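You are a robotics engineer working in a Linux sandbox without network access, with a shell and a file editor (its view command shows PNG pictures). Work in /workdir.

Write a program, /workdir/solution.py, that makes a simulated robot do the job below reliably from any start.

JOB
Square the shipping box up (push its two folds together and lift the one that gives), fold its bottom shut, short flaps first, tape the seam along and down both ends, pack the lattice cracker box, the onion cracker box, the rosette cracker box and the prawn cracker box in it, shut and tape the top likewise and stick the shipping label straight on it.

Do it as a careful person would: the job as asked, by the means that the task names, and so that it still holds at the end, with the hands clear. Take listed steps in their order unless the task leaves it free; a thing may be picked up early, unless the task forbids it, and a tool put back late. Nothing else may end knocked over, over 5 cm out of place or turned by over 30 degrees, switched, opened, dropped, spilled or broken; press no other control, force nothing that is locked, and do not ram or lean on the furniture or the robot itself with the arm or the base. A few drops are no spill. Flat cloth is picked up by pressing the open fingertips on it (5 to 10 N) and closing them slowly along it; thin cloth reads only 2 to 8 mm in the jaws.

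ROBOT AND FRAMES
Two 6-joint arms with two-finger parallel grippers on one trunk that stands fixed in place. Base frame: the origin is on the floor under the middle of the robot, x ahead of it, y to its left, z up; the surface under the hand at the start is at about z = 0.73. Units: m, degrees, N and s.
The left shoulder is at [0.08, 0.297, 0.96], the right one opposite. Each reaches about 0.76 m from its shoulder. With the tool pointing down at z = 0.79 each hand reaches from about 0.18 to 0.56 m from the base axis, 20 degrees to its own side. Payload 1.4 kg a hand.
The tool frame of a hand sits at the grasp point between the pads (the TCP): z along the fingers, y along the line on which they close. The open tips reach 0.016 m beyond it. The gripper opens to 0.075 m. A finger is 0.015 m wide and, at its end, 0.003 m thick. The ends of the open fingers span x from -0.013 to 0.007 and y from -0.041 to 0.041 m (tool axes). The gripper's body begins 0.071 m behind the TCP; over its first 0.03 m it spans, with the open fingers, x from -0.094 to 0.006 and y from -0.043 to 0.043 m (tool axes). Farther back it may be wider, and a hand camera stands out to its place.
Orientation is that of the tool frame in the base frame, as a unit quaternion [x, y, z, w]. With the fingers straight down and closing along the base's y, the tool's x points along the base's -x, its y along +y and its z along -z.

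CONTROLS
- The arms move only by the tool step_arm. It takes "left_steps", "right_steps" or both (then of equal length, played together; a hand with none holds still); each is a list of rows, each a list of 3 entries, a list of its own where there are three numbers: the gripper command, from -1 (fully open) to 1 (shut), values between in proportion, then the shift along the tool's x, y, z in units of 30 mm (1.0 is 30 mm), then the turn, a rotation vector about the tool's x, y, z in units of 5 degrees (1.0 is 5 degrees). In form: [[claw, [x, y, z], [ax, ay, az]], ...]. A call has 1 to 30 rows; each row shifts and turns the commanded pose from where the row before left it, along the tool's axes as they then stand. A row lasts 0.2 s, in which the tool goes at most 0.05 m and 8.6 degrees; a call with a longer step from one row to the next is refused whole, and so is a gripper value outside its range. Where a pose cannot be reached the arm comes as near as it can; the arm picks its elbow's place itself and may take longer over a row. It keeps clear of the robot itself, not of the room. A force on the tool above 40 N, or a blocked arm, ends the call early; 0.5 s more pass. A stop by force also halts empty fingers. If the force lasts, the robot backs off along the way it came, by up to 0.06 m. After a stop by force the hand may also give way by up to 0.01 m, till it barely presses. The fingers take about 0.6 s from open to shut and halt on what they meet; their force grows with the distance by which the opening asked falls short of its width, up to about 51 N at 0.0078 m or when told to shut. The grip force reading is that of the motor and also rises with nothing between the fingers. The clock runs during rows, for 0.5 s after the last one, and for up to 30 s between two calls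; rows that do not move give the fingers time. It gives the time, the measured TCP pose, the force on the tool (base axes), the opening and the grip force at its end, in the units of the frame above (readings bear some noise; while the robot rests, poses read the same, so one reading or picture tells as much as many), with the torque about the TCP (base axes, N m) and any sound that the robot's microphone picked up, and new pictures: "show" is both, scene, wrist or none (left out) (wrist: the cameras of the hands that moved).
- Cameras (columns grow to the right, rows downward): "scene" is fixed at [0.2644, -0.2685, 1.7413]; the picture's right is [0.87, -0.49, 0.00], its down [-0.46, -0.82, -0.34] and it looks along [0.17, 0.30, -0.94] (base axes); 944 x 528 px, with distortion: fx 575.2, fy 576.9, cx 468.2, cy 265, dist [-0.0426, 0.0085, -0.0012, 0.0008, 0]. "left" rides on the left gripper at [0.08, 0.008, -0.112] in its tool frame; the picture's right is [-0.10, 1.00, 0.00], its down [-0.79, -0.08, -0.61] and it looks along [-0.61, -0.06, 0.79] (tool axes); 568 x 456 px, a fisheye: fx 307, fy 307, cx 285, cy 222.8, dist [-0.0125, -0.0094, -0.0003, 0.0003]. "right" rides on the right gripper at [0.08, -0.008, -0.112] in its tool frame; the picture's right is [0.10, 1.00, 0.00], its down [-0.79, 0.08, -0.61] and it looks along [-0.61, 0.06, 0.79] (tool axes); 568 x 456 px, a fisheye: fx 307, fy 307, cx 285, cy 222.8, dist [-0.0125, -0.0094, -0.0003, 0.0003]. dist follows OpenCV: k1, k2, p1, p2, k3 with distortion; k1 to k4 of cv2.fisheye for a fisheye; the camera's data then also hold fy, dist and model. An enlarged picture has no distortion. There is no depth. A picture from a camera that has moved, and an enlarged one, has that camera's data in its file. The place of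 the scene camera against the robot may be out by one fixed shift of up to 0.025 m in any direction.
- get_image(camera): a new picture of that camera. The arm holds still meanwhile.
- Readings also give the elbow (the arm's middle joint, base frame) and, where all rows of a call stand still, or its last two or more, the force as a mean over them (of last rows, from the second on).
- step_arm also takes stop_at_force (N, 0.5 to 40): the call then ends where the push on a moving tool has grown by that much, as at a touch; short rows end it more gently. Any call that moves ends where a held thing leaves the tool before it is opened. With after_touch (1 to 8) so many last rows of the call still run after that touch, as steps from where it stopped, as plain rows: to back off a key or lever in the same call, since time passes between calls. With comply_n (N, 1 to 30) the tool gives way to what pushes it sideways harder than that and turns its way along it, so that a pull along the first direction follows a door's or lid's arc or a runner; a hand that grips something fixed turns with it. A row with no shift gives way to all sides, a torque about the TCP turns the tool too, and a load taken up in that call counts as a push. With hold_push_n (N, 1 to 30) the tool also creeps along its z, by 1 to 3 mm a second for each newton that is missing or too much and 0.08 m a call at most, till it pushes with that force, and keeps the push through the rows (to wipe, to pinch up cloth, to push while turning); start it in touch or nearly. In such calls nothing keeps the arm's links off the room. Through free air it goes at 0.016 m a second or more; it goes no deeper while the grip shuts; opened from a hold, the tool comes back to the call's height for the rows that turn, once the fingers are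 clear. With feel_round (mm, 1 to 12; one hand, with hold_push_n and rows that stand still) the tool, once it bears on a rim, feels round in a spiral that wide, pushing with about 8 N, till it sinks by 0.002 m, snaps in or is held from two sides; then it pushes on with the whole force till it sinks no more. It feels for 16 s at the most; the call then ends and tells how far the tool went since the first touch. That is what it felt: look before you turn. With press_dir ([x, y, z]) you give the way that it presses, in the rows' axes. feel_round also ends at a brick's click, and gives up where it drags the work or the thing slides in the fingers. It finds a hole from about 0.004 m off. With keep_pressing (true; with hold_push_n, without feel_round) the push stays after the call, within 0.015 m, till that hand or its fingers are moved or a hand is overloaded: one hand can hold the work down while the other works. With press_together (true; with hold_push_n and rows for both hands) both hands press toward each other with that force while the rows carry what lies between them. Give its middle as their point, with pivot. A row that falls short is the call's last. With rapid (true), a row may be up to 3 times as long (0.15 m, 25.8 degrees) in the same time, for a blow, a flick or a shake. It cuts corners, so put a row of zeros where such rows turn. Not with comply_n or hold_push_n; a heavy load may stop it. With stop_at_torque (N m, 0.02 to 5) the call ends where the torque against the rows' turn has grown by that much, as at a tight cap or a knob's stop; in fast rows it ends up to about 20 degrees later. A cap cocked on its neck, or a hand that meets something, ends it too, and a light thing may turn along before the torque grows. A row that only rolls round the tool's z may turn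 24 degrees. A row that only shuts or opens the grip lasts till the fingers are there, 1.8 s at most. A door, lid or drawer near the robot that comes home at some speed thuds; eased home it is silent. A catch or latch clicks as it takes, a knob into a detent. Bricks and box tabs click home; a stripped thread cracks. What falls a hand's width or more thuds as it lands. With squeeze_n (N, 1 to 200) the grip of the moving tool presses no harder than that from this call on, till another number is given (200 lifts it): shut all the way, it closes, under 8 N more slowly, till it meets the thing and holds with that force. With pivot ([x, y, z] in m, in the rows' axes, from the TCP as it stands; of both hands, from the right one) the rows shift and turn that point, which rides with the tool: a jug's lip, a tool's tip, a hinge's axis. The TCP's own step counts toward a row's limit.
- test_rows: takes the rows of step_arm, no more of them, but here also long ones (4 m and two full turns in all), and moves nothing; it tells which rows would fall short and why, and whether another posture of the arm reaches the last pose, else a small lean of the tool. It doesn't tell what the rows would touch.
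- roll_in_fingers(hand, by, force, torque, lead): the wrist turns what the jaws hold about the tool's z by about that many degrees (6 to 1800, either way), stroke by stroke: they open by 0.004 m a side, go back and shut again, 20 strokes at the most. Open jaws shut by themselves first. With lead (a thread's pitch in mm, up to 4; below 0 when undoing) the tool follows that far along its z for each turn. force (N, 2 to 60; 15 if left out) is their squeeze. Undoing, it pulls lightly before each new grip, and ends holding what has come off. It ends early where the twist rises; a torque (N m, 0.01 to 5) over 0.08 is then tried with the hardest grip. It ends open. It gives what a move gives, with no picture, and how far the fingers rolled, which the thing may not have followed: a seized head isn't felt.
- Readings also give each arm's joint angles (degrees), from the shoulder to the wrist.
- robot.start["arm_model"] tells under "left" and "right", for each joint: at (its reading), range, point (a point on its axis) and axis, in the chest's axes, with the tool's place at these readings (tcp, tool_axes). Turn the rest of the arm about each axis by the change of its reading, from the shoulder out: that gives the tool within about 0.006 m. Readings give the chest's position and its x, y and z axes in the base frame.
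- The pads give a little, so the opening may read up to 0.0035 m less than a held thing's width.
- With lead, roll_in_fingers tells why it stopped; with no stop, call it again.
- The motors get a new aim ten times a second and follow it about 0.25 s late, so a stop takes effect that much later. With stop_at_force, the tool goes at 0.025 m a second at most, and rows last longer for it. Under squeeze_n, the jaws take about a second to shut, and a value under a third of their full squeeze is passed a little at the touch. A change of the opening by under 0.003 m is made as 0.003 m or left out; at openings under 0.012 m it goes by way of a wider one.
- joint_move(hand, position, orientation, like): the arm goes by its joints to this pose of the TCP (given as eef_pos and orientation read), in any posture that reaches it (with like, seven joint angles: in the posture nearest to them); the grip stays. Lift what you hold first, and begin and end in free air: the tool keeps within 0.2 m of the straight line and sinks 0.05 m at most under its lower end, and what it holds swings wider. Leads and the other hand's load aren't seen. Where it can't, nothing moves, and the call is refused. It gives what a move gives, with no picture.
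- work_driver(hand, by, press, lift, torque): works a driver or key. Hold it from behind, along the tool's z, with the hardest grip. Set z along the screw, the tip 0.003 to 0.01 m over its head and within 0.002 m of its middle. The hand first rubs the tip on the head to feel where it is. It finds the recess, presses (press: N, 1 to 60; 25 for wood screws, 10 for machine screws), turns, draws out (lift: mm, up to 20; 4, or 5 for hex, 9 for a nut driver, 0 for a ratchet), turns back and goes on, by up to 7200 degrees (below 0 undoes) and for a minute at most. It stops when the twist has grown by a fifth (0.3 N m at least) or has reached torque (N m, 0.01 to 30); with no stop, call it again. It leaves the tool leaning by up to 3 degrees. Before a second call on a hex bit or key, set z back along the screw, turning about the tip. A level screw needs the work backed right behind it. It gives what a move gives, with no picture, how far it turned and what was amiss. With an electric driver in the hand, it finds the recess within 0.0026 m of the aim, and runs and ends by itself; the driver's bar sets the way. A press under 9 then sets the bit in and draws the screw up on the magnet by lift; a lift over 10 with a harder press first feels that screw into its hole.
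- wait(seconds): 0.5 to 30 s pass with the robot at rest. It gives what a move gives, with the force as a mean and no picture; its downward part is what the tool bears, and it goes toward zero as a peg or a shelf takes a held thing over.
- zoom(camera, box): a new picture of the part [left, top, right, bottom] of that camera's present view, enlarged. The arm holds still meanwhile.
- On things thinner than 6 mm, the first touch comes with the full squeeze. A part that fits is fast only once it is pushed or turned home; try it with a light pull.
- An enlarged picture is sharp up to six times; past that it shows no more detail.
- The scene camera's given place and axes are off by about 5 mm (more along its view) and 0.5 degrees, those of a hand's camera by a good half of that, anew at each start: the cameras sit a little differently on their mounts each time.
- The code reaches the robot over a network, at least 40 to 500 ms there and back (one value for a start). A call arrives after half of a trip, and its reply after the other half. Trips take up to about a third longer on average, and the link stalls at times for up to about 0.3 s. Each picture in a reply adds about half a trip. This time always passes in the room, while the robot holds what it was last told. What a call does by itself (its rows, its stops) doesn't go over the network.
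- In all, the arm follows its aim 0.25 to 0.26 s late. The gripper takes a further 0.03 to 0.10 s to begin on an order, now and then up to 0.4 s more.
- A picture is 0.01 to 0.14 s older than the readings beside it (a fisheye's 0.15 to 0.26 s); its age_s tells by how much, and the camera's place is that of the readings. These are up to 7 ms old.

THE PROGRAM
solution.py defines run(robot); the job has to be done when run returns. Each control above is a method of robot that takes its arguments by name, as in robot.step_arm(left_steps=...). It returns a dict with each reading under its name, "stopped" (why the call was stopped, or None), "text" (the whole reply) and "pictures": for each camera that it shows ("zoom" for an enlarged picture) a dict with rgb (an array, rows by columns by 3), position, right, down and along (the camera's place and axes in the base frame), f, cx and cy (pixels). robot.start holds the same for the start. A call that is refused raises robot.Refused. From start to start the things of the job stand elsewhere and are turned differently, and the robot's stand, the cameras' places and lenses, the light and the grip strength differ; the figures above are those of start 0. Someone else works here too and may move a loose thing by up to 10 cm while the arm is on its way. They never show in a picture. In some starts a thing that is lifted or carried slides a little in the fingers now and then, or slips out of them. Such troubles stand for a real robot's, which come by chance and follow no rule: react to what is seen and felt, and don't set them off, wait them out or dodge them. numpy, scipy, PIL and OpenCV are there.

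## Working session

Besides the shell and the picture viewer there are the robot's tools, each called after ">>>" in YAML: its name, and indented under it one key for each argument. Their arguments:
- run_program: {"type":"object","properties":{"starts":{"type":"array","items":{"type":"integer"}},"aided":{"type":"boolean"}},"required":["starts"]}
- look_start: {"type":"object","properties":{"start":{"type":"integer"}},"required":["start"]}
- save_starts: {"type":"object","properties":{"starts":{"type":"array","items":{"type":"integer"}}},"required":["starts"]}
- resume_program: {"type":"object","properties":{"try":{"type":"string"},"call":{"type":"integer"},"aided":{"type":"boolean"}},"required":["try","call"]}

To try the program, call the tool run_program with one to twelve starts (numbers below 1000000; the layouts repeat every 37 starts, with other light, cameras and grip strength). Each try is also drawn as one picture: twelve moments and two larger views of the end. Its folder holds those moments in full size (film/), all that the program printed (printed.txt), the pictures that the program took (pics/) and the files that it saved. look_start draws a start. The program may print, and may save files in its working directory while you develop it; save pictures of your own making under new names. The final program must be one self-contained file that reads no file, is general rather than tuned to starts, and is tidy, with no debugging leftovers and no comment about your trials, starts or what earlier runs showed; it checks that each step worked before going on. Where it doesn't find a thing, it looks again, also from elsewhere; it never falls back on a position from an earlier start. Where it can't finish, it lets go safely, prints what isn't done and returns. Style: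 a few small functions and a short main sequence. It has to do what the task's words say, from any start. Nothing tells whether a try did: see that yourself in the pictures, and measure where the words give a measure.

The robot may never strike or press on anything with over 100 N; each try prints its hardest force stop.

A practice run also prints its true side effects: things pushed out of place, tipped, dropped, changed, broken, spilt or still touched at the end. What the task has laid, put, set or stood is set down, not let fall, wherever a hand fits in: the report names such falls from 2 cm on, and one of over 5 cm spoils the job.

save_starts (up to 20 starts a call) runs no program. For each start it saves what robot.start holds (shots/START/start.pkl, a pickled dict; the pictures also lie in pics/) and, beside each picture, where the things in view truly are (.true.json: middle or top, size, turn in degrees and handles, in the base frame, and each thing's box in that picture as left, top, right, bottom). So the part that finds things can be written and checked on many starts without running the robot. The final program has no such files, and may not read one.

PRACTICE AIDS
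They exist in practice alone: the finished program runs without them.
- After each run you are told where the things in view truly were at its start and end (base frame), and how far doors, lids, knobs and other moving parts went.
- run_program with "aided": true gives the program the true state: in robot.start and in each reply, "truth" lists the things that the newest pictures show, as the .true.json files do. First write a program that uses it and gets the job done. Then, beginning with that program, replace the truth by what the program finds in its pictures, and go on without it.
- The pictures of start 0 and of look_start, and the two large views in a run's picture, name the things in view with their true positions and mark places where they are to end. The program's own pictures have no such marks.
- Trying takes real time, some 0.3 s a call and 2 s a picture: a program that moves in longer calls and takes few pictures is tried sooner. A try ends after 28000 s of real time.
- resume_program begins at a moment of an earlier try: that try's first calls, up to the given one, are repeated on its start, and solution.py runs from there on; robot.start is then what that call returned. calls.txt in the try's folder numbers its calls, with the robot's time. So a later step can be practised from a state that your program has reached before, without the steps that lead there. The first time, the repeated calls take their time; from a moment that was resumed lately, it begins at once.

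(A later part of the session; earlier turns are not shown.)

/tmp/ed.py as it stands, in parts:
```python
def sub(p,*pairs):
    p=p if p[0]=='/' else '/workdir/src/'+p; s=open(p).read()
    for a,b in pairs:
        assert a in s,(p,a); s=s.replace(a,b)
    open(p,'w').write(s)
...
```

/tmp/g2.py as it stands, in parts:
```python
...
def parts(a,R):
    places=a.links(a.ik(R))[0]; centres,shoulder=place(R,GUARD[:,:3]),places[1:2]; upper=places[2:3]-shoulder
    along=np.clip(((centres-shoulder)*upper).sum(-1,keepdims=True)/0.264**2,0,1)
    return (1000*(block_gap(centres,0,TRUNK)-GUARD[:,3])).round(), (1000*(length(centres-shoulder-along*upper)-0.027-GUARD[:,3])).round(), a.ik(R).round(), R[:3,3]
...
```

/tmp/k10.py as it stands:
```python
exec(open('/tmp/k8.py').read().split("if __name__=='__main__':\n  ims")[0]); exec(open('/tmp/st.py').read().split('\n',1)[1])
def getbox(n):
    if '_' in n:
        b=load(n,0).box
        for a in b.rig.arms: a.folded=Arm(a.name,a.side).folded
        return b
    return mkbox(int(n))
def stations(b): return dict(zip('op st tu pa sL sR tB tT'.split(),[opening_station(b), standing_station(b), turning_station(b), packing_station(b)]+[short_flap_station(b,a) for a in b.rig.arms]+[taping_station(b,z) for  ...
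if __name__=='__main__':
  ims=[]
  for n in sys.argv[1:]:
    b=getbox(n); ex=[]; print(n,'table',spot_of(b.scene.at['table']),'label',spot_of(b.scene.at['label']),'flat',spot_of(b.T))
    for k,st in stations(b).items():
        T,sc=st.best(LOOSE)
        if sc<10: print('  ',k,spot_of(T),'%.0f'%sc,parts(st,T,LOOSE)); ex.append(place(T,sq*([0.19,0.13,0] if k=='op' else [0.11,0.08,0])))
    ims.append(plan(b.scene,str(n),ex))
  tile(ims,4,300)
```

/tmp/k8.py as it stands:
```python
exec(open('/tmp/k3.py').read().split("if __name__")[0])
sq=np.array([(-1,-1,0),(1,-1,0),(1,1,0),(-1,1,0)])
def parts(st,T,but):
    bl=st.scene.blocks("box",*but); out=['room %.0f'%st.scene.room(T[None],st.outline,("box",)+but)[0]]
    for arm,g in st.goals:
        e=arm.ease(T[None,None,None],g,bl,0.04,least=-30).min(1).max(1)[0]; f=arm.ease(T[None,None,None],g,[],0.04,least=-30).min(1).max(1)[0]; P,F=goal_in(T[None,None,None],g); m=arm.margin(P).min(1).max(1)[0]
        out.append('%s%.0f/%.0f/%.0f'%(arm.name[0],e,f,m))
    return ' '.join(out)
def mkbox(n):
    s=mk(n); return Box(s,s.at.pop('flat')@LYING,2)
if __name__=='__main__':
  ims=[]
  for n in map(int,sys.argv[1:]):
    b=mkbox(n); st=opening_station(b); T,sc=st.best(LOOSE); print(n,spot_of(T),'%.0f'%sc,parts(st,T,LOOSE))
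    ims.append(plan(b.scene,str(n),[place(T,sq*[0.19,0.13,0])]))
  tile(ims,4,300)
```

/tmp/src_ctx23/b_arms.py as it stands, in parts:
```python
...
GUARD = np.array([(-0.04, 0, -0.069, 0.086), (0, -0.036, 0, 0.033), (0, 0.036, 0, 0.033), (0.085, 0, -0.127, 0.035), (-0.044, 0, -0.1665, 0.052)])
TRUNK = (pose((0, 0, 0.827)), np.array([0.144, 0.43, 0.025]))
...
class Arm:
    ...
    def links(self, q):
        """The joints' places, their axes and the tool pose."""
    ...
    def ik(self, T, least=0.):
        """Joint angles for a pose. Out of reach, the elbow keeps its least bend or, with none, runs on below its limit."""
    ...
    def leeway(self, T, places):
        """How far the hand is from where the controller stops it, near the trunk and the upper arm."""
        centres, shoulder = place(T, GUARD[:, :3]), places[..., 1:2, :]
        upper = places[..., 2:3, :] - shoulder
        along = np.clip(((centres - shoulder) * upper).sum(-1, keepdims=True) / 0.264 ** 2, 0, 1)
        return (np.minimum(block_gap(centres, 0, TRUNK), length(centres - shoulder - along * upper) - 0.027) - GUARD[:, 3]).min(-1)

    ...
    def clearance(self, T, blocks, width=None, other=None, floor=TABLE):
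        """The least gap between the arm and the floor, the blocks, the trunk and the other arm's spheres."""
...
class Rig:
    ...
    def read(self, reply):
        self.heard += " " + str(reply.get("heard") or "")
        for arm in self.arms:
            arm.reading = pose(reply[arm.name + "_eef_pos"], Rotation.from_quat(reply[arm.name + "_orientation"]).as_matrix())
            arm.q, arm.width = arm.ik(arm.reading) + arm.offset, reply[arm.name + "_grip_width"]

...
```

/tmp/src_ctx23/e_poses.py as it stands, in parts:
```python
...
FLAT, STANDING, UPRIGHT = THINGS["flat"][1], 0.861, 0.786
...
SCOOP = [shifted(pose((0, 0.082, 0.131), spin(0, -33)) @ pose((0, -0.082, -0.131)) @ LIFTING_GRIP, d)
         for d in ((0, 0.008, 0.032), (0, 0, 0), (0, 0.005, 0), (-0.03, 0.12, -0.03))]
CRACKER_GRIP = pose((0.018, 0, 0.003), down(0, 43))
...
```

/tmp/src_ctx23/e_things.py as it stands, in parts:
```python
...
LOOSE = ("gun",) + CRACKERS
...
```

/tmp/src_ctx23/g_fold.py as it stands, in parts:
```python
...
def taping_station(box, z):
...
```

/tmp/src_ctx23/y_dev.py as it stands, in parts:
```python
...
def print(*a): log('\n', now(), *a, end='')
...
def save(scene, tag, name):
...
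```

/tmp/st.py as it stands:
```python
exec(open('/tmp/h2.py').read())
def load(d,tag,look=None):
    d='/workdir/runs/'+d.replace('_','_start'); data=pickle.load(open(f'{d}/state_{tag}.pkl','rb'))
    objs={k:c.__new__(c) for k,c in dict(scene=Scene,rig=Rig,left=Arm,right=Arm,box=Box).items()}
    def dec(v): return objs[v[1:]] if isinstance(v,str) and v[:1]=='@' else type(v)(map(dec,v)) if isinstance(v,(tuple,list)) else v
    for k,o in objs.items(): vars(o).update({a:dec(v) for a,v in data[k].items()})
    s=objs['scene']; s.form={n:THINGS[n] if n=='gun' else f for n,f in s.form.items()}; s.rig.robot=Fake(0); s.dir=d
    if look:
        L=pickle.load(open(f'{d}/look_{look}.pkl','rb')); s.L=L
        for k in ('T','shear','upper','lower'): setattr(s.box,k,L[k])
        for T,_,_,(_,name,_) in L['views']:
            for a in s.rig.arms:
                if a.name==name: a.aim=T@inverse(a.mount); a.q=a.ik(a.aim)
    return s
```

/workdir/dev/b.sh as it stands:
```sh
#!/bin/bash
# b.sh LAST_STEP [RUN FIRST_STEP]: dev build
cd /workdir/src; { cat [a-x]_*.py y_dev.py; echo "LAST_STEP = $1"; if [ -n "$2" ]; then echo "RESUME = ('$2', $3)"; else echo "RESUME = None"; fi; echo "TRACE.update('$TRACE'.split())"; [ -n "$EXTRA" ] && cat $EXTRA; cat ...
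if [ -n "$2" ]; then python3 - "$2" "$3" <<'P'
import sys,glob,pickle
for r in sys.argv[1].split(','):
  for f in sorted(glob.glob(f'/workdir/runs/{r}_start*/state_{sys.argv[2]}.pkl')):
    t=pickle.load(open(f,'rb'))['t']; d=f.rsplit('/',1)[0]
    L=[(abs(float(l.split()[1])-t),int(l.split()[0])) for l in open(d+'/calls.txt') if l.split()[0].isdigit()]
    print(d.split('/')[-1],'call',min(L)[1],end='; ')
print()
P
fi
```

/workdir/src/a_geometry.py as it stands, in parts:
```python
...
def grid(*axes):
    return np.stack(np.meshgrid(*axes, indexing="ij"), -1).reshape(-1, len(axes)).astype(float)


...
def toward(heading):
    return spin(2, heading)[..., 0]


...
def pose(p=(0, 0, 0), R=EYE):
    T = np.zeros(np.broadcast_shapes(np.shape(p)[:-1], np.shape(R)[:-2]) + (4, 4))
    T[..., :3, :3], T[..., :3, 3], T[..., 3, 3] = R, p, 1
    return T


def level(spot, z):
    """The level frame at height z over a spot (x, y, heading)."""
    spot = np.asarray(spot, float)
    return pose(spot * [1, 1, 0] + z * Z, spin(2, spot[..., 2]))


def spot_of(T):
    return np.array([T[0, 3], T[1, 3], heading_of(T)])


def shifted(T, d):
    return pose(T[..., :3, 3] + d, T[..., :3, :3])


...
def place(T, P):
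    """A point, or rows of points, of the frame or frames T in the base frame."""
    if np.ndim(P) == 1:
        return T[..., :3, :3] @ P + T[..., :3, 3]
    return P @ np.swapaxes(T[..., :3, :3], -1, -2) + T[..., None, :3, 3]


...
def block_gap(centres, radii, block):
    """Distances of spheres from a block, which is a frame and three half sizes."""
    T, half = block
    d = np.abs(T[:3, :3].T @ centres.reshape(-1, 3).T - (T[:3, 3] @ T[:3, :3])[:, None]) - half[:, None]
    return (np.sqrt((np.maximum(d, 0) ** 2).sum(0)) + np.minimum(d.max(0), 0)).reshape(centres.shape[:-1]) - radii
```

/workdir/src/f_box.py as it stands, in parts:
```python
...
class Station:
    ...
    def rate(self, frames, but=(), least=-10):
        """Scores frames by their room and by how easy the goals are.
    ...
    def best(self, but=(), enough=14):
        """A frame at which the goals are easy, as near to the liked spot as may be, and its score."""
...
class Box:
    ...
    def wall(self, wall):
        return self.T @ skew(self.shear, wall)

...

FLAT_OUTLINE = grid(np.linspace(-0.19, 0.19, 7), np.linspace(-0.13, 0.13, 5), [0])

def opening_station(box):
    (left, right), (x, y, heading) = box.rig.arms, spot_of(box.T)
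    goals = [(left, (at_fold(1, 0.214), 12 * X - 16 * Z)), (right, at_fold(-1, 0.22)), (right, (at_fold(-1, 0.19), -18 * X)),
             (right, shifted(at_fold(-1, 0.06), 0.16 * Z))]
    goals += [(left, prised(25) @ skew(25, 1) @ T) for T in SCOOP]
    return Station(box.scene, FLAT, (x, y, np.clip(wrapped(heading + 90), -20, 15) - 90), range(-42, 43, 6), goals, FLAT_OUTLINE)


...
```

View /workdir/pics/a.png

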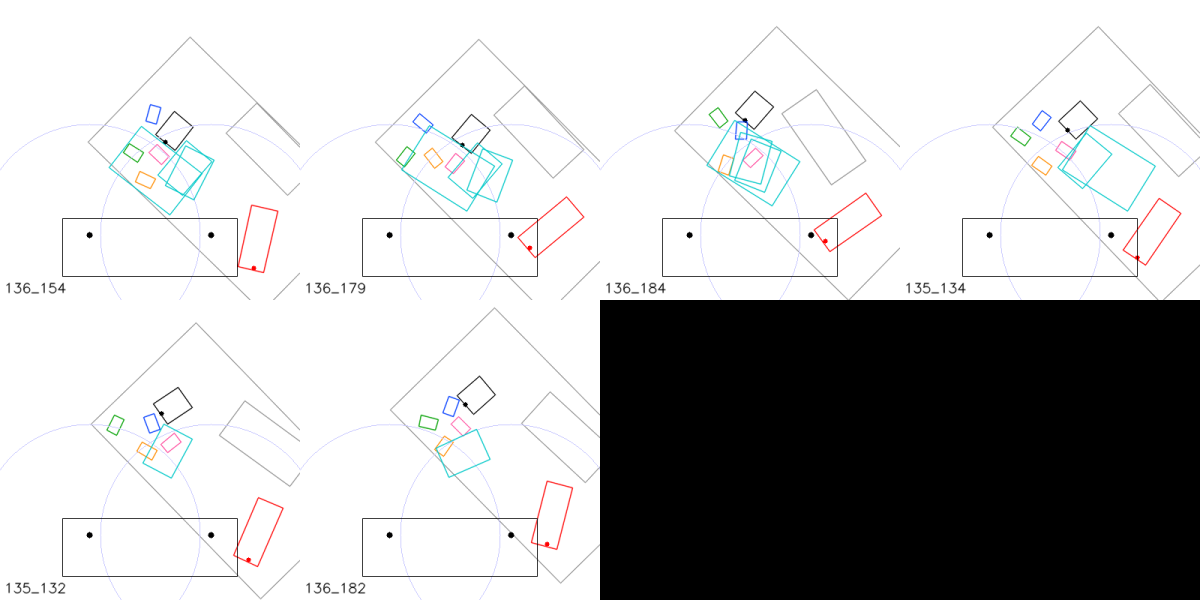

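```bash
cd /workdir; dev/b.sh 14 >/dev/null; cat > /tmp/s1.py <<'EOF'
exec(open('/tmp/k10.py').read().split("if __name__=='__main__':\n  ims")[0])
s=load('136_154',2); b=s.box; L=s.rig.left
print(spot_of(b.T),b.shear)
for T in SCOOP:
    P=b.wall(1)@T; links=L.links(L.ik(P)); c=place(P,GUARD[:,:3])
    print(P[:3,3],'z',P[:3,2],'x',P[:3,0],'q',L.ik(P).round(0),'trunk',(block_gap(c,0,TRUNK)-GUARD[:,3]).round(3),'lee %.3f'%L.leeway(P,links[0]),'clr %.3f'%L.clearance(P,[],0.04,floor=0.69))
for n in '136_154 136_179 136_184 135_134'.split():
    b=getbox(n); s=b.scene; home=s.at['label']
    for d in (None,-90,-45,0,45,90):
        s.at['label']=home if d is None else shifted(home,0.04*toward(d))
        T,sc=opening_station(b).best(LOOSE); T2,sc2=taping_station(b,UPRIGHT).best(LOOSE); print(n,d,spot_of(T),'%.0f'%sc,'| tT %.0f'%sc2)
EOF
python3 /tmp/s1.py
```

```text
[   0.393   -0.241 -128.651] 22.661775695331038
[ 0.264 -0.169  0.794] z [ 0.021 -0.923 -0.385] x [ 0.905  0.182 -0.385] q [ 64.  46. 128. -59.  67. -76.] trunk [-0.004  0.078  0.102  0.159  0.028] lee -0.004 clr -0.001
[ 0.289 -0.189  0.786] z [ 0.021 -0.923 -0.385] x [ 0.905  0.182 -0.385] q [ 62.  50. 120. -55.  65. -76.] trunk [0.021 0.104 0.127 0.184 0.051] lee 0.021 clr 0.024
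[ 0.289 -0.189  0.791] z [ 0.021 -0.923 -0.385] x [ 0.905  0.182 -0.385] q [ 62.  49. 120. -54.  65. -76.] trunk [0.021 0.103 0.127 0.184 0.051] lee 0.021 clr 0.024
[ 0.331 -0.184  0.906] z [ 0.021 -0.923 -0.385] x [ 0.905  0.182 -0.385] q [ 56.  30. 115. -29.  60. -79.] trunk [0.092 0.14  0.186 0.235 0.145] lee 0.092 clr 0.095
136_154 None [   0.38    -0.028 -128.   ] 1 | tT 4
136_154 -90 [   0.392   -0.052 -128.   ] 4 | tT 4
136_154 -45 [   0.404   -0.052 -128.   ] 5 | tT 4
136_154 0 [   0.392   -0.052 -128.   ] 5 | tT 5
136_154 45 [   0.38    -0.244 -128.   ] -1 | tT 6
136_154 90 [   0.404   -0.268 -116.   ] -4 | tT 5
136_179 None [   0.392    0.008 -122.   ] -0 | tT -6
136_179 -90 [   0.404    0.008 -122.   ] 4 | tT -5
136_179 -45 [   0.404   -0.004 -122.   ] 5 | tT -2
136_179 0 [   0.404   -0.004 -122.   ] 5 | tT -2
136_179 45 [   0.404    0.02  -122.   ] 1 | tT -3
136_179 90 [   0.392    0.044 -122.   ] -1 | tT -3
136_184 None [   0.416   -0.016 -122.   ] 7 | tT -6
136_184 -90 [   0.428   -0.028 -122.   ] 8 | tT -6
136_184 -45 [   0.464    0.008 -116.   ] 10 | tT -6
136_184 0 [   0.464    0.008 -116.   ] 10 | tT -6
136_184 45 [   0.428   -0.016 -122.   ] 7 | tT -6
136_184 90 [   0.392   -0.088 -128.   ] 4 | tT -6
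135_134 None [   0.392   -0.292 -122.   ] -0 | tT 8
135_134 -90 [   0.404   -0.1   -128.   ] 8 | tT 9
135_134 -45 [   0.416   -0.112 -122.   ] 11 | tT 8
135_134 0 [   0.416   -0.124 -122.   ] 9 | tT 9
135_134 45 [   0.416   -0.292 -116.   ] 5 | tT 9
135_134 90 [   0.416   -0.304 -116.   ] 2 | tT 9
```

```bash
cd /workdir; cat > /tmp/s2.py <<'EOF'
exec(open('/tmp/k10.py').read().split("if __name__=='__main__':\n  ims")[0])
ims=[]
for n in '136_154 136_179 135_134'.split():
    b=getbox(n); s=b.scene; st=opening_station(b)
    print(n,'leaflet',spot_of(s.at['leaflet']),'label',spot_of(s.at['label']))
    for ys in ((-0.34,-0.15),(-0.15,0.12)):
      for but in (LOOSE,LOOSE+('label',),LOOSE+('leaflet',)):
        sp=grid(np.arange(0.3,0.55,0.012),np.arange(*ys,0.012),range(-152,-67,6)); F=level(sp,FLAT); sc=st.rate(F,but,-12); T=F[sc.argmax()]
        print('  ',but[5:],spot_of(T),'%.0f'%sc.max(),parts(st,T,but))
from PIL import Image
import glob
ims=[Image.open(sorted(glob.glob(f'/workdir/runs/{d}/film/*'))[0]) for d in ('136_start154','136_start179')]
print(ims[0].size)
W=Image.new('RGB',(ims[0].width*2,ims[0].height)); [W.paste(i,(k*i.width,0)) for k,i in enumerate(ims)]; W.thumbnail((1400,900)); W.save('/workdir/pics/a.png')
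EOF
python3 /tmp/s2.py
```

```text
136_154 leaflet [  0.416  -0.532 -45.499] label [  0.565  -0.112 -39.043]
   () [   0.372   -0.268 -128.   ] -5 room -5 l-3/0/21 r2/2/47 r4/4/46 r41/41/41 l-3/-3/28 l10/10/32 l10/10/33 l40/40/40
   ('label',) [   0.456   -0.16  -110.   ] 15 room 16 l15/15/38 r18/18/41 r18/18/42 r52/52/52 l20/20/21 l24/24/24 l25/25/25 l44/44/44
   ('leaflet',) [   0.42    -0.328 -110.   ] -2 room -2 l-2/12/27 r18/18/52 r17/17/54 r47/47/47 l2/2/41 l17/17/37 l17/17/37 l37/37/37
   () [   0.384   -0.03  -128.   ] 2 room 2 l9/15/40 r3/3/25 r2/2/30 r36/36/36 l3/3/8 l15/15/15 l15/15/15 l15/15/15
   ('label',) [   0.468   -0.126 -104.   ] 17 room 20 l17/17/44 r18/18/47 r18/18/47 r53/53/53 l18/18/18 l21/21/21 l22/22/22 l44/44/44
   ('leaflet',) [   0.384   -0.03  -128.   ] 2 room 2 l9/15/40 r3/3/25 r2/2/30 r36/36/36 l3/3/8 l15/15/15 l15/15/15 l15/15/15
136_179 leaflet [  0.501  -0.366 -46.869] label [  0.549  -0.095 -39.713]
   () [   0.36    -0.256 -128.   ] -9 room -4 l-6/6/26 r2/2/43 r-4/2/42 r39/39/39 l-9/-9/26 l4/4/30 l4/4/31 l41/41/41
   ('label',) [   0.408   -0.16  -128.   ] 8 room 22 l8/8/27 r10/10/38 r16/17/40 r50/50/50 l15/15/20 l25/25/25 l26/26/26 l32/32/32
   ('leaflet',) [  0.444  -0.34  -98.   ] -2 room -1 l-2/15/32 r18/18/47 r6/6/50 r52/52/52 l2/2/28 l15/15/24 l16/16/24 l27/27/27
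   () [   0.396    0.03  -122.   ] 1 room 1 l6/15/43 r12/12/37 r1/1/43 r35/35/35 l2/2/2 l9/9/9 l9/9/9 l10/10/10
   ('label',) [   0.444   -0.114 -116.   ] 14 room 14 l14/14/37 r17/18/53 r14/18/52 r54/54/54 l14/14/14 l18/18/18 l19/19/19 l38/38/38
   ('leaflet',) [   0.396    0.03  -122.   ] 1 room 1 l6/15/43 r12/12/37 r1/1/43 r35/35/35 l2/2/2 l9/9/9 l9/9/9 l10/10/10
135_134 leaflet [  0.509  -0.49  -46.841] label [  0.62   -0.128 -46.208]
   () [   0.408   -0.316 -116.   ] -1 room -1 l3/3/23 r8/18/48 r7/18/45 r51/51/51 l1/1/41 l16/16/42 l16/16/42 l41/41/41
   ('label',) [   0.468   -0.184 -104.   ] 17 room 17 l17/17/41 r18/18/54 r18/18/53 r54/54/54 l19/19/29 l32/32/32 l32/32/32 l51/51/51
   ('leaflet',) [   0.408   -0.34  -116.   ] 1 room 8 l2/2/19 r18/18/54 r18/18/50 r50/50/50 l1/1/43 l16/16/38 l16/16/38 l37/37/37
   () [   0.384   -0.102 -128.   ] 3 room 4 l14/14/37 r3/3/28 r8/8/31 r42/42/42 l3/3/12 l16/16/18 l16/16/19 l30/30/30
   ('label',) [   0.468   -0.15  -104.   ] 17 room 23 l17/17/43 r18/18/50 r18/18/50 r53/53/53 l19/19/24 l26/26/26 l27/27/27 l48/48/48
   ('leaflet',) [   0.384   -0.102 -128.   ] 3 room 4 l14/14/37 r3/3/28 r8/8/31 r42/42/42 l3/3/12 l16/16/18 l16/16/19 l30/30/30
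(640, 400)
```

View /workdir/pics/a.png

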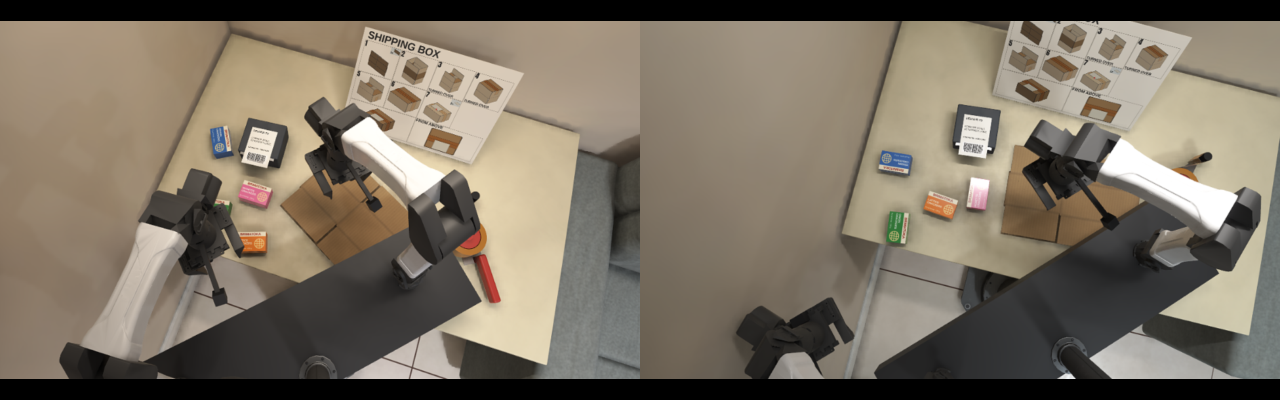

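```bash
cd /workdir; cat /tmp/v3.py; python3 /tmp/v3.py 136_179:139 136_179:207; grep -a -n -A12 "^ #131 slide" runs/136_start179/log.txt | cut -c1-420 | head -3; cat runs/136_start179/printed.txt | tail -5 | cut -c1-300
```

```text
exec(open('/tmp/h2.py').read())
ims=[]
for a in sys.argv[1:]:
    d,n=a.split(':'); d='/workdir/runs/'+d.replace('_','_start'); L=pickle.load(open(f'{d}/look_{n}.pkl','rb')); vs=undump(d,L['views'])
    ims+=[v.picture['rgb'][36:492,200:768] if 'scene' in v.file else v.picture['rgb'] for v in vs]+[np.zeros((456,568,3),np.uint8)]*(3-len(vs))
tile(ims,3,520)
11: #131 slide (0.259,-0.252,-131) mv1 2[-0,0,-0,-0] 93 T2[0,-,0,0] e-7,-0,-0/-0 l-1,2,-2 r1,1,0 
12- #139 slide (0.304,-0.202,-136) mv104 2[0,0,0,-0] 50/90 T2[0,-,-0,0] e-5,0,-1/0 l-3,-1,-2 r1,-1,-0 
13- #143 slide (0.304,-0.203,-136) mv1 2[-0,0,-0,-0] 94 T2[0,-0,-0,0] e-5,-1,-0/0 l-1,-1,-2 r2,1,-0 
```

View /workdir/pics/a.png

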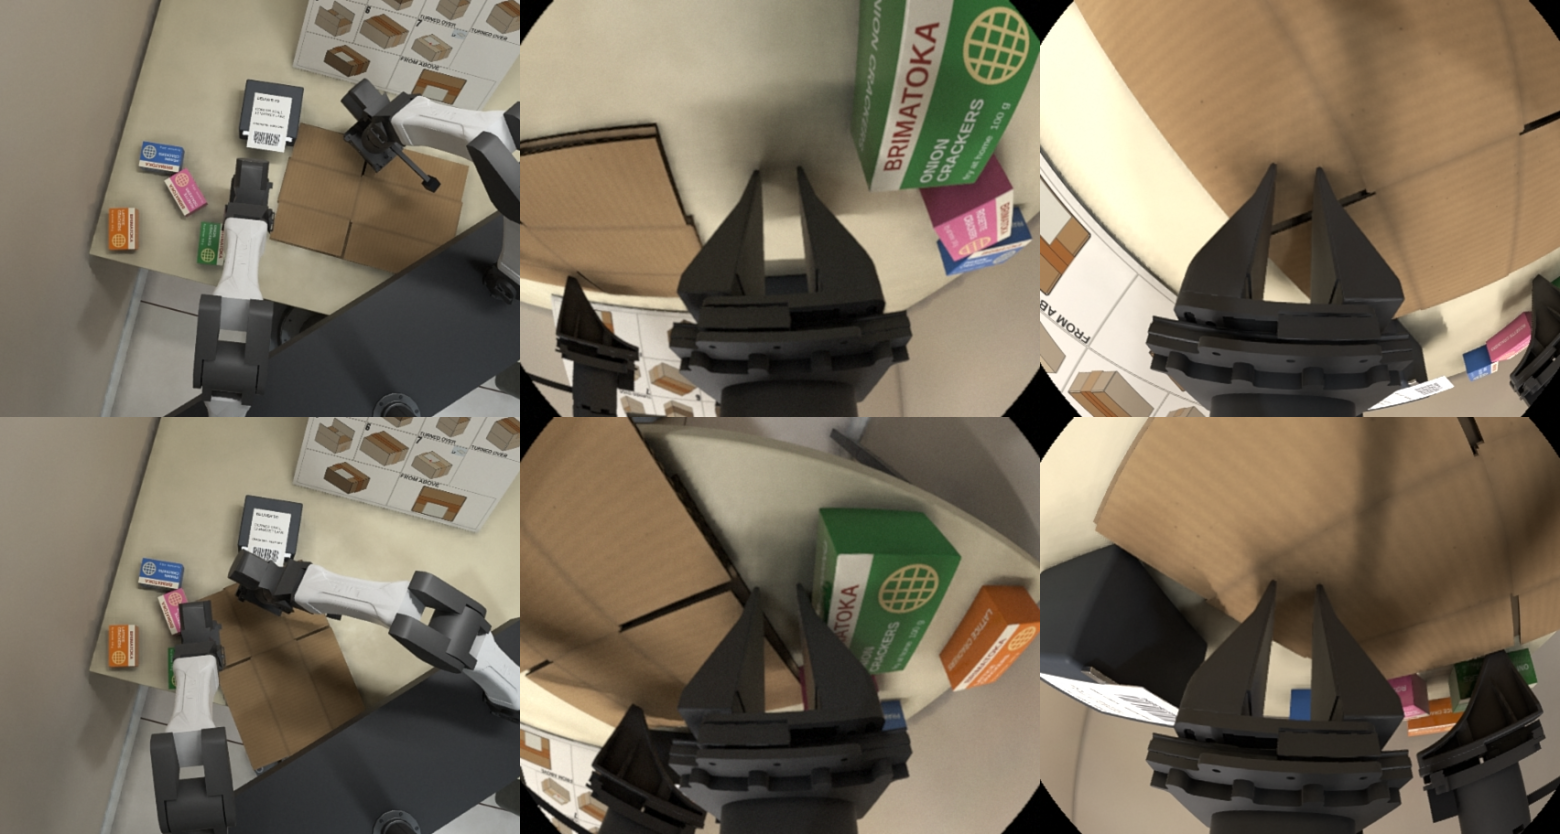

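```bash
cd /workdir; cat > /tmp/s3.py <<'EOF'
exec(open('/tmp/k10.py').read().split("if __name__=='__main__':\n  ims")[0])
sp=grid(np.arange(0.36,0.52,0.012),np.arange(-0.34,-0.11,0.012),range(-134,-97,6)); F=level(sp,FLAT)
for n in '136_154 136_179 136_184 135_134 135_132'.split():
    b=getbox(n); s=b.scene; home=s.at['label']; st=opening_station(b); print(n)
    for r in (0.045,0.08,0.12):
        row=[]
        for d in (0,30,60,90):
            s.at['label']=home@pose(r*toward(d)); sc=st.rate(F,LOOSE,-12); row.append('%d:%3.0f %s'%(d,sc.max(),sp[sc.argmax()].round(2)))
        print('  ',r,' | '.join(row))
EOF
python3 /tmp/s3.py; ls runs/136_start179/pics | head -20; ls runs/136_start179; python3 - <<'EOF'
import json,glob
f=sorted(glob.glob('/workdir/shots/31/*.true.json')+glob.glob('/workdir/shots/31/pics/*.true.json'))
print(f[:3])
for t in json.load(open(f[-1])) if f else []: print(str(t)[:300])
EOF
```

```text
136_154
   0.045 0: -1 [   0.38   -0.11 -128.  ] | 30: -1 [   0.38   -0.27 -128.  ] | 60:  0 [   0.38   -0.24 -128.  ] | 90: -1 [   0.38   -0.23 -128.  ]
   0.08 0:  8 [   0.41   -0.11 -122.  ] | 30:  6 [   0.43   -0.11 -110.  ] | 60:  3 [   0.38   -0.22 -128.  ] | 90:  2 [   0.38   -0.2  -128.  ]
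   0.12 0: 13 [   0.43   -0.15 -116.  ] | 30: 14 [   0.44   -0.12 -110.  ] | 60:  8 [   0.44   -0.14 -104.  ] | 90:  6 [   0.41   -0.2  -122.  ]
136_179
   0.045 0: -4 [   0.37   -0.26 -134.  ] | 30: -2 [   0.37   -0.24 -134.  ] | 60: -2 [   0.37   -0.22 -134.  ] | 90: -3 [   0.37   -0.23 -128.  ]
   0.08 0:  3 [   0.38   -0.11 -128.  ] | 30:  2 [   0.4    -0.11 -122.  ] | 60:  1 [   0.38   -0.21 -128.  ] | 90: -0 [   0.38   -0.18 -128.  ]
   0.12 0: 13 [   0.42   -0.11 -122.  ] | 30: 10 [   0.42   -0.11 -122.  ] | 60:  6 [   0.4    -0.18 -128.  ] | 90:  3 [   0.38   -0.17 -128.  ]
136_184
   0.045 0:  3 [   0.4    -0.11 -134.  ] | 30:  3 [   0.4    -0.11 -134.  ] | 60:  3 [   0.4    -0.11 -134.  ] | 90:  3 [   0.4    -0.11 -134.  ]
   0.08 0:  3 [   0.4    -0.11 -134.  ] | 30:  3 [   0.4    -0.11 -134.  ] | 60:  3 [   0.4    -0.11 -134.  ] | 90:  3 [   0.4    -0.11 -134.  ]
   0.12 0:  3 [   0.4    -0.11 -134.  ] | 30:  3 [   0.4    -0.11 -134.  ] | 60:  3 [   0.4    -0.11 -134.  ] | 90:  3 [   0.4    -0.11 -134.  ]
135_134
   0.045 0: 12 [   0.42   -0.11 -122.  ] | 30: 10 [   0.42   -0.11 -122.  ] | 60:  9 [   0.42   -0.11 -122.  ] | 90:  5 [   0.42   -0.29 -116.  ]
   0.08 0: 14 [   0.44   -0.16 -110.  ] | 30: 15 [   0.46   -0.14 -110.  ] | 60: 14 [   0.44   -0.15 -110.  ] | 90: 10 [   0.43   -0.26 -116.  ]
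   0.12 0: 17 [   0.47   -0.15 -104.  ] | 30: 17 [   0.47   -0.18 -104.  ] | 60: 17 [   0.47   -0.16 -104.  ] | 90: 13 [   0.44   -0.23 -110.  ]
135_132
   0.045 0: 14 [   0.44   -0.15 -110.  ] | 30: 14 [  0.49  -0.12 -98.  ] | 60: 14 [   0.44   -0.15 -110.  ] | 90: 14 [   0.44   -0.15 -110.  ]
   0.08 0: 14 [  0.49  -0.12 -98.  ] | 30: 15 [   0.5    -0.11 -104.  ] | 60: 15 [   0.5    -0.11 -104.  ] | 90: 14 [  0.49  -0.12 -98.  ]
   0.12 0: 15 [   0.5    -0.11 -104.  ] | 30: 15 [   0.5    -0.11 -104.  ] | 60: 15 [   0.5    -0.11 -104.  ] | 90: 15 [   0.5    -0.11 -104.  ]
000_left.json
000_left.png
000_right.json
000_right.png
000_scene.json
000_scene.png
007_left.json
007_left.png
008_scene.json
008_scene.png
012_left.json
012_left.png
016_left.json
016_left.png
017_scene.json
017_scene.png
021_left.json
021_left.png
025_left.json
025_left.png
calls.txt
film
film.png
find_109_16.pkl
find_113_17.pkl
find_126_18.pkl
find_55_1.pkl
find_55_2.pkl
find_55_3.pkl
find_55_4.pkl
find_55_5.pkl
find_55_6.pkl
find_55_7.pkl
find_55_8.pkl
find_57_9.pkl
find_67_10.pkl
find_67_11.pkl
find_75_12.pkl
find_78_13.pkl
find_91_14.pkl
find_95_15.pkl
log.txt
look_131.pkl
look_139.pkl
look_143.pkl
look_148.pkl
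look_156.pkl
look_160.pkl
look_165.pkl
look_173.pkl
look_177.pkl
look_182.pkl
look_190.pkl
look_194.pkl
look_199.pkl
look_207.pkl
look_216.pkl
look_224.pkl
look_232.pkl
look_236.pkl
look_243.pkl
look_251.pkl
look_255.pkl
look_262.pkl
look_270.pkl
look_274.pkl
look_281.pkl
look_289.pkl
look_293.pkl
look_300.pkl
look_308.pkl
look_312.pkl
look_319.pkl
look_327.pkl
look_331.pkl
look_338.pkl
look_346.pkl
look_350.pkl
look_361.pkl
look_369.pkl
look_377.pkl
look_381.pkl
look_388.pkl
look_396.pkl
look_400.pkl
look_407.pkl
look_415.pkl
look_419.pkl
look_426.pkl
look_434.pkl
look_438.pkl
look_445.pkl
look_453.pkl
look_457.pkl
look_464.pkl
look_472.pkl
look_476.pkl
look_483.pkl
look_491.pkl
look_495.pkl
look_506.pkl
look_514.pkl
look_522.pkl
look_526.pkl
look_533.pkl
look_541.pkl
look_545.pkl
look_552.pkl
look_560.pkl
look_564.pkl
look_571.pkl
look_579.pkl
look_583.pkl
look_590.pkl
look_598.pkl
look_602.pkl
look_609.pkl
look_617.pkl
look_621.pkl
look_628.pkl
look_636.pkl
look_640.pkl
look_651.pkl
look_659.pkl
look_667.pkl
look_671.pkl
look_678.pkl
look_686.pkl
look_690.pkl
look_697.pkl
look_705.pkl
look_709.pkl
look_716.pkl
look_724.pkl
look_728.pkl
look_735.pkl
look_743.pkl
look_747.pkl
look_754.pkl
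look_762.pkl
look_766.pkl
look_773.pkl
look_781.pkl
look_785.pkl
pics
printed.txt
solution.py
state_0.pkl
state_1.pkl
state_101.pkl
state_151.pkl
state_201.pkl
state_251.pkl
state_301.pkl
state_351.pkl
state_401.pkl
state_451.pkl
state_51.pkl
['/workdir/shots/31/pics/000_left.true.json', '/workdir/shots/31/pics/000_right.true.json', '/workdir/shots/31/pics/000_scene.true.json']
time_s
things
```

```bash
cd /workdir; cat src/k_label.py; grep -a -A8 "^== 11" runs/136_start184/log.txt | cut -c1-200; ls runs/136_start184/pics | grep png | tail -22 | tr '\n' ' '; python3 -c "
import json
for t in json.load(open('/workdir/shots/31/pics/000_scene.true.json'))['things']: print(str(t)[:260])"
```

```text
# ---------------------------------------------------------------- the label

LABEL_Y = 0.036


def laying(roll):
    """The hand's poses that lay the hanging label on the box, and that back away from it."""
    return np.array([pose((x, LABEL_Y, 0.049 + z), flat_hand(pitch, roll)) for x, z, pitch in (
        (-0.03, 0.085, 72), (-0.032, 0.065, 74), (-0.043, 0.045, 78), (-0.052, 0.025, 80), (-0.056, 0.014, 80),
        (-0.085, 0.014, 80), (-0.1, 0.03, 72))])


def on_label(x, z):
    return tip_at((x, LABEL_Y, 0.049 + z), down(90, 40), STRAIGHT_EDGE)


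def label_in(scene, T, reach):
    """Looks for the label about a frame; returns its spot in that frame, if it shows."""
    fit = Fit(lambda x: moved(T @ level(x, 0), sheet(0, 0, 0.057, 0.038)), ["label"], np.zeros(3), (reach, reach, 500 * reach),
              scene.views(T[:3, 3]), reach, 0.008)
    return fit.x if fit.share > 0.55 else None


def take_label(box):
    """Pinches the end of the label that stands out from its feeder and peels it off."""
    scene, rig, (left, right) = box.scene, box.rig, box.rig.arms
    scene.watch(right, box.T)
    for _ in range(4):
        pitch, roll = grid((72, 64), (1, -1)).T
        grips = pose((-0.057, 0, 0.004), flat_hand(pitch, roll))
        ease = [left.ease(scene.at["label"], T, scene.blocks("label"), 0.03) for T in (grips, shifted(grips, -0.05 * X), raised(grips, 0.1))]
        left.grip = grip = grips[(np.minimum(np.min(ease, 0), 8) + roll).argmax()]
        scene.transit(left, scene.at["label"] @ shifted(grip, (-0.05, 0, 0.01)), 0.03)
        if scene.recheck("label") > 0.02:
            continue
        L = scene.at["label"]
        rig.settle({left: shifted(grip, -0.04 * X)}, L, 3, 0.002)
        rig.settle({left: grip}, L, 3, 0.002)
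        rig.grip(left, 0, 4, squeeze_n=200)
        rig.go({left: [shifted(grip, d) for d in ((0, 0, 0.01), (0.005, 0, 0.025), (0.01, 0, 0.05), (0, 0, 0.1))]}, L, 0.3, speed=0.006)
        left.carry([[0, 0, 0.06, 0.05]], name="label")
        scene.transit(left, box.T @ raised(laying(np.sign(grip[2, 1]))[0], 0.02), speed=0.02)
        if label_in(scene, L, 0.006) is None:
            return
        left.carry(None)
    raise Trouble("the label did not come off its feeder")


def stick_label(box):
    scene, rig, (left, right) = box.scene, box.rig, box.rig.arms
    way = laying(np.sign(left.grip[2, 1]))
    for _ in range(3):
        scene.transit(left, box.T @ raised(way[0], 0.02), speed=0.02)
        if box.look(0.015, 1, 1) < 0.02:
            break
    B = box.T
    left.carry(None)
    for T in way[:5]:
        rig.settle({left: T}, B, tolerance=0.003)
    scene.transit(right, B @ on_label(0.025, 0.05), 0.03)
    rig.settle({right: on_label(0.025, 0.02)}, B)
    rig.go({right: (on_label(0.025, 0), -8 * Z)}, B, 0.5, touching=[right], speed=0.008)
    rig.grip(left, 0.012)
    rig.go({left: list(way[5:])}, B, 0.3, speed=0.006)
    scene.park(left)
    for x in (0.04, 0, -0.04):
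        rig.go({right: (on_label(x, 0), -7 * Z)}, B, 0.5, touching=[right], speed=0.008)
    rig.go({right: [right.pose, raised(right.pose, 0.05)]}, speed=0.015)
    scene.watch(right, B)


def check_label(box):
    box.look(0.015, 1, 1)
    spot = label_in(box.scene, box.T @ pose((0, LABEL_Y, LID)), 0.015)
    check(spot is not None and abs(spot[2]) < 8, "the label does not lie straight on the box")
== 11 take_label #901 t=1404 lab -13,5/0;
 #915 label_in None 0.04 ('-158,-161,110', '15')
== 12 stick_label #915 t=1429
 #919 stick_lab (0.399,-0.047,-26) mv1 89[90,90,94,93] 95 T88[90,90,90,90] e-12,3,4/-179 l-1,-3,1 r0,3,1  SHORT 923 l (row 2: arm would meet robot's body; short by 0.005 m and 1.0 degrees) SHORT 924 l
== 13 tidy_up #939 t=1472
 #940 take r gun 8 gun -7,-8/1; w22 True
 #948 put gun (0.022,-0.517,-10) inhand -0 -13,-0,-1 71 gun -6,-8/1;
== 14 check_label #958 t=1504
 #960 check_lab (0.399,-0.046,-26) mv1 89[90,90,93,93] 86 T88[-,90,90,-] e-12,3,4/-180 l-1,-1,1 
925_right.png 928_scene.png 929_left.png 930_right.png 933_scene.png 934_left.png 935_right.png 942_scene.png 943_left.png 944_right.png 946_scene.png 947_left.png 948_right.png 971_scene.png 972_right.png 978_right.png 985_scene.png 986_right.png 988_scene.png 989_left.png 990_scene.png 991_left.png {'name': 'shipping box', 'centre': [0.318, -0.192, 0.732], 'size': [0.22, 0.101, 0.004], 'yaw': -131.0, 'tilt': 0, 'foot_top_z': [0.73, 0.733]}
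{'name': 'lattice cracker box', 'centre': [0.444, 0.08, 0.749], 'size': [0.085, 0.054, 0.038], 'yaw': -140.0, 'tilt': 0, 'foot_top_z': [0.73, 0.768], 'box': [421, 220, 448, 261]}
{'name': 'shipping box inside', 'top': [0.285, -0.162, 0.813], 'size': [0.208, 0.148], 'yaw': -131.0}
{'name': 'onion cracker box', 'centre': [0.452, 0.215, 0.749], 'size': [0.085, 0.054, 0.038], 'yaw': 143.0, 'tilt': 0, 'foot_top_z': [0.73, 0.768], 'box': [369, 199, 412, 232]}
{'name': 'rosette cracker box', 'centre': [0.418, -0.026, 0.749], 'size': [0.085, 0.054, 0.038], 'yaw': -40.0, 'tilt': 0, 'foot_top_z': [0.73, 0.768], 'box': [444, 249, 482, 287]}
{'name': 'prawn cracker box', 'centre': [0.615, 0.13, 0.749], 'size': [0.085, 0.054, 0.038], 'yaw': 49.0, 'tilt': 0, 'foot_top_z': [0.73, 0.768], 'box': [448, 175, 478, 211]}
{'name': 'shipping label', 'centre': [0.554, -0.097, 0.805], 'size': [0.076, 0.114, 0.0], 'yaw': -130.0, 'tilt': 0, 'foot_top_z': [0.804, 0.806], 'box': [555, 225, 565, 233]}
{'name': 'shipping box left top flap', 'centre': [0.404, -0.226, 0.738], 'handles': [[0.429, -0.247, 0.738]], 'moves': 'turns', 'axis': [0.65, 0.76, -0.03], 'pivot': [0.373, -0.199, 0.738], 'now': 0.0, 'shut_open': [90.0, 0.0], 'box': [525, 287, 585, 356]}
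{'name': 'shipping box front top flap', 'centre': [0.387, -0.251, 0.732], 'handles': [[0.412, -0.272, 0.732]], 'moves': 'turns', 'axis': [-0.65, -0.76, 0.0], 'pivot': [0.357, -0.225, 0.732], 'now': 0.0, 'shut_open': [90.0, 0.0], 'box': [544, 288, 585, 357]}
{'name': 'shipping box left wall', 'centre': [0.338, -0.169, 0.738], 'moves': 'turns', 'axis': [-0.76, 0.65, 0.0], 'pivot': [0.286, -0.229, 0.739], 'now': 2.0, 'shut_open': [90.0, 0.0], 'box': [469, 299, 542, 361]}
{'name': 'shipping box left bottom flap', 'centre': [0.272, -0.112, 0.738], 'handles': [[0.231, -0.11, 0.739]], 'moves': 'turns', 'axis': [-0.65, -0.76, 0.03], 'pivot': [0.303, -0.138, 0.738], 'now': 0.0, 'shut_open': [90.0, 0.0], 'box': [429, 302, 473, 362]}
{'name': 'shipping box front bottom flap', 'centre': [0.249, -0.132, 0.732], 'handles': [[0.248, -0.084, 0.732]], 'moves': 'turns', 'axis': [0.65, 0.76, 0.0], 'pivot': [0.28, -0.158, 0.732], 'now': 0.0, 'shut_open': [90.0, 0.0], 'box': [427, 311, 438, 350]}
{'name': 'shipping box back top flap', 'centre': [0.283, -0.372, 0.741], 'handles': [[0.307, -0.393, 0.741]], 'moves': 'turns', 'axis': [0.65, 0.76, 0.0], 'pivot': [0.252, -0.346, 0.741], 'now': 0.0, 'shut_open': [90.0, 0.0], 'box': [545, 348, 643, 474]}
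{'name': 'shipping box back wall', 'centre': [0.214, -0.313, 0.741], 'moves': 'turns', 'axis': [-0.76, 0.65, 0.0], 'pivot': [0.142, -0.396, 0.739], 'now': 178.0, 'shut_open': [90.0, 0.0], 'box': [517, 356, 576, 434]}
{'name': 'label feeder', 'centre': [0.574, -0.113, 0.767], 'size': [0.12, 0.118, 0.075], 'yaw': -130.0, 'tilt': 0, 'foot_top_z': [0.73, 0.805], 'box': [537, 222, 580, 269]}
{'name': 'shipping box right top flap', 'centre': [0.26, -0.393, 0.735], 'handles': [[0.285, -0.414, 0.735]], 'moves': 'turns', 'axis': [-0.65, -0.76, 0.03], 'pivot': [0.23, -0.366, 0.735], 'now': -0.0, 'shut_open': [90.0, 0.0], 'box': [595, 463, 639, 476]}
```

```bash
cd /workdir; python3 - <<'EOF'
from PIL import Image
d='/workdir/runs/136_start184/pics/'
fs=['929_left.png','934_left.png','935_right.png']
ims=[Image.open(d+f) for f in fs]
s=Image.open(d+'988_scene.png'); 
W=Image.new('RGB',(1500,400))
for k,i in enumerate(ims[:2]): W.paste(i.resize((500,400)),(k*500,0))
W.paste(s.crop((470,100,670,260)).resize((500,400),Image.LANCZOS),(1000,0)); W.save('/workdir/pics/a.png')
EOF
```

```text
(no output)
```

View /workdir/pics/a.png

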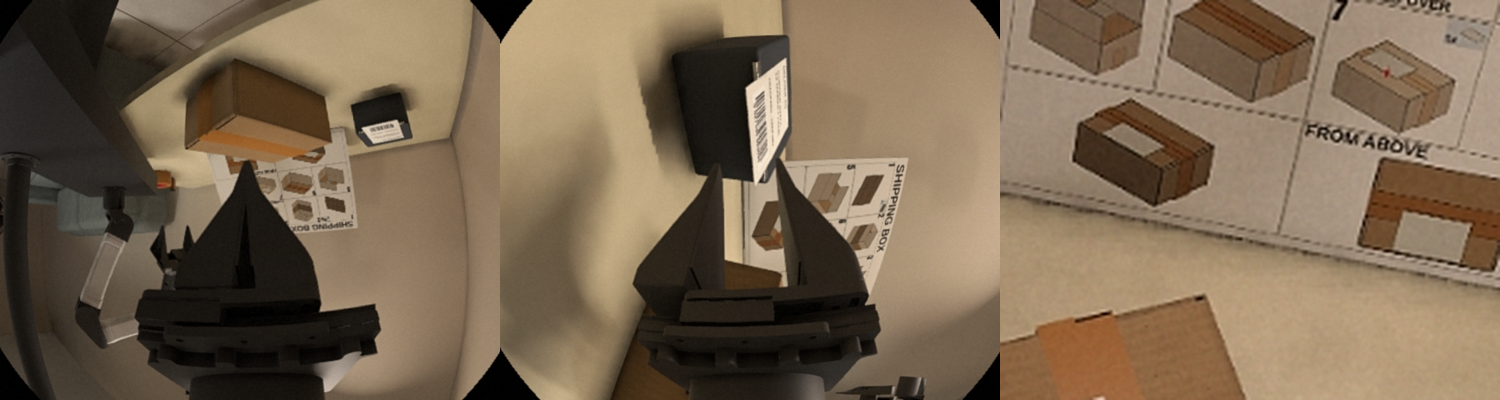

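```bash
cd /workdir; cp -r src /tmp/src_ctx24; cat > /tmp/x.py <<'EOF'
exec(open('/tmp/ed.py').read())
sub('e_poses.py',("((0, 0.008, 0.032), (0, 0, 0)","((-0.032, 0.008, 0.032), (0, 0, 0)"))
sub('f_box.py',("FLAT_OUTLINE = grid(np.linspace(-0.19, 0.19, 7), np.linspace(-0.13, 0.13, 5), [0])",
 "FLAT_OUTLINE = np.vstack([grid(np.linspace(-0.19, 0.19, 16), (-0.13, 0.13), [0]), grid((-0.19, -0.06, 0.06, 0.19), np.linspace(-0.11, 0.11, 9), [0])])"))
EOF
python3 /tmp/x.py; dev/b.sh 14 >/dev/null; cat > /tmp/s2.py <<'EOF'
exec(open('/tmp/k10.py').read().split("if __name__=='__main__':\n  ims")[0])
for n in '136_154 136_179 135_134 136_184 135_132'.split():
    b=getbox(n); s=b.scene; st=opening_station(b); T,sc=st.best(LOOSE)
    print(n,'best',spot_of(T),'%.0f'%sc)
    for ys in ((-0.34,-0.15),(-0.15,0.12)):
        sp=grid(np.arange(0.3,0.55,0.008),np.arange(*ys,0.008),range(-152,-67,4)); F=level(sp,FLAT); sc=st.rate(F,LOOSE,-12); T=F[sc.argmax()]
        print('  ',spot_of(T),'%.0f'%sc.max(),parts(st,T,LOOSE))
EOF
python3 /tmp/s2.py
```

```text
136_154 best [   0.368   -0.04  -128.   ] 2
   [   0.46    -0.196 -124.   ] -2 room -2 l-2/-2/14 r16/18/50 r18/18/51 r51/51/51 l30/30/30 l34/34/34 l34/34/34 l35/35/35
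   [   0.372   -0.038 -128.   ] 2 room 4 l12/15/42 r2/2/22 r2/2/27 r37/37/37 l7/7/8 l10/10/12 l10/10/13 l18/18/18
136_179 best [   0.38     0.008 -122.   ] 2
   [   0.436   -0.164 -132.   ] -1 room -1 l-1/-1/10 r10/16/40 r13/17/42 r51/51/51 l24/24/24 l29/29/29 l29/29/29 l25/25/25
   [   0.388    0.026 -120.   ] 2 room 2 l12/15/47 r11/11/37 r3/3/42 r37/37/37 l2/2/2 l3/3/3 l6/6/6 l17/17/17
135_134 best [   0.38    -0.292 -122.   ] 2
   [   0.396   -0.324 -116.   ] 2 room 2 l6/7/25 r9/18/48 r3/18/45 r49/49/51 l2/2/38 l10/10/42 l10/10/42 l41/41/41
   [   0.404   -0.07  -132.   ] 4 room 4 l8/8/29 r5/5/26 r4/4/31 r38/38/38 l11/11/11 l21/21/21 l21/21/21 l16/16/16
136_184 best [   0.404   -0.028 -122.   ] 7
   [   0.388   -0.156 -140.   ] -4 room 4 l0/0/13 r-4/-2/19 r0/3/22 r38/38/38 l10/10/10 l19/19/19 l19/19/19 l14/14/14
   [   0.42    -0.014 -120.   ] 8 room 8 l15/15/41 r18/18/44 r8/8/48 r44/44/44 l10/10/10 l9/9/9 l11/11/11 l21/21/21
135_132 best [   0.404   -0.232 -122.   ] 9
   [   0.42    -0.156 -112.   ] 9 room 10 l17/17/43 r11/18/47 r17/18/48 r50/50/50 l9/9/17 l18/18/23 l18/18/24 l42/42/42
   [   0.404   -0.142 -120.   ] 11 room 11 l15/15/39 r17/17/44 r18/18/46 r50/50/50 l11/11/15 l17/17/21 l17/17/22 l38/38/38
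```

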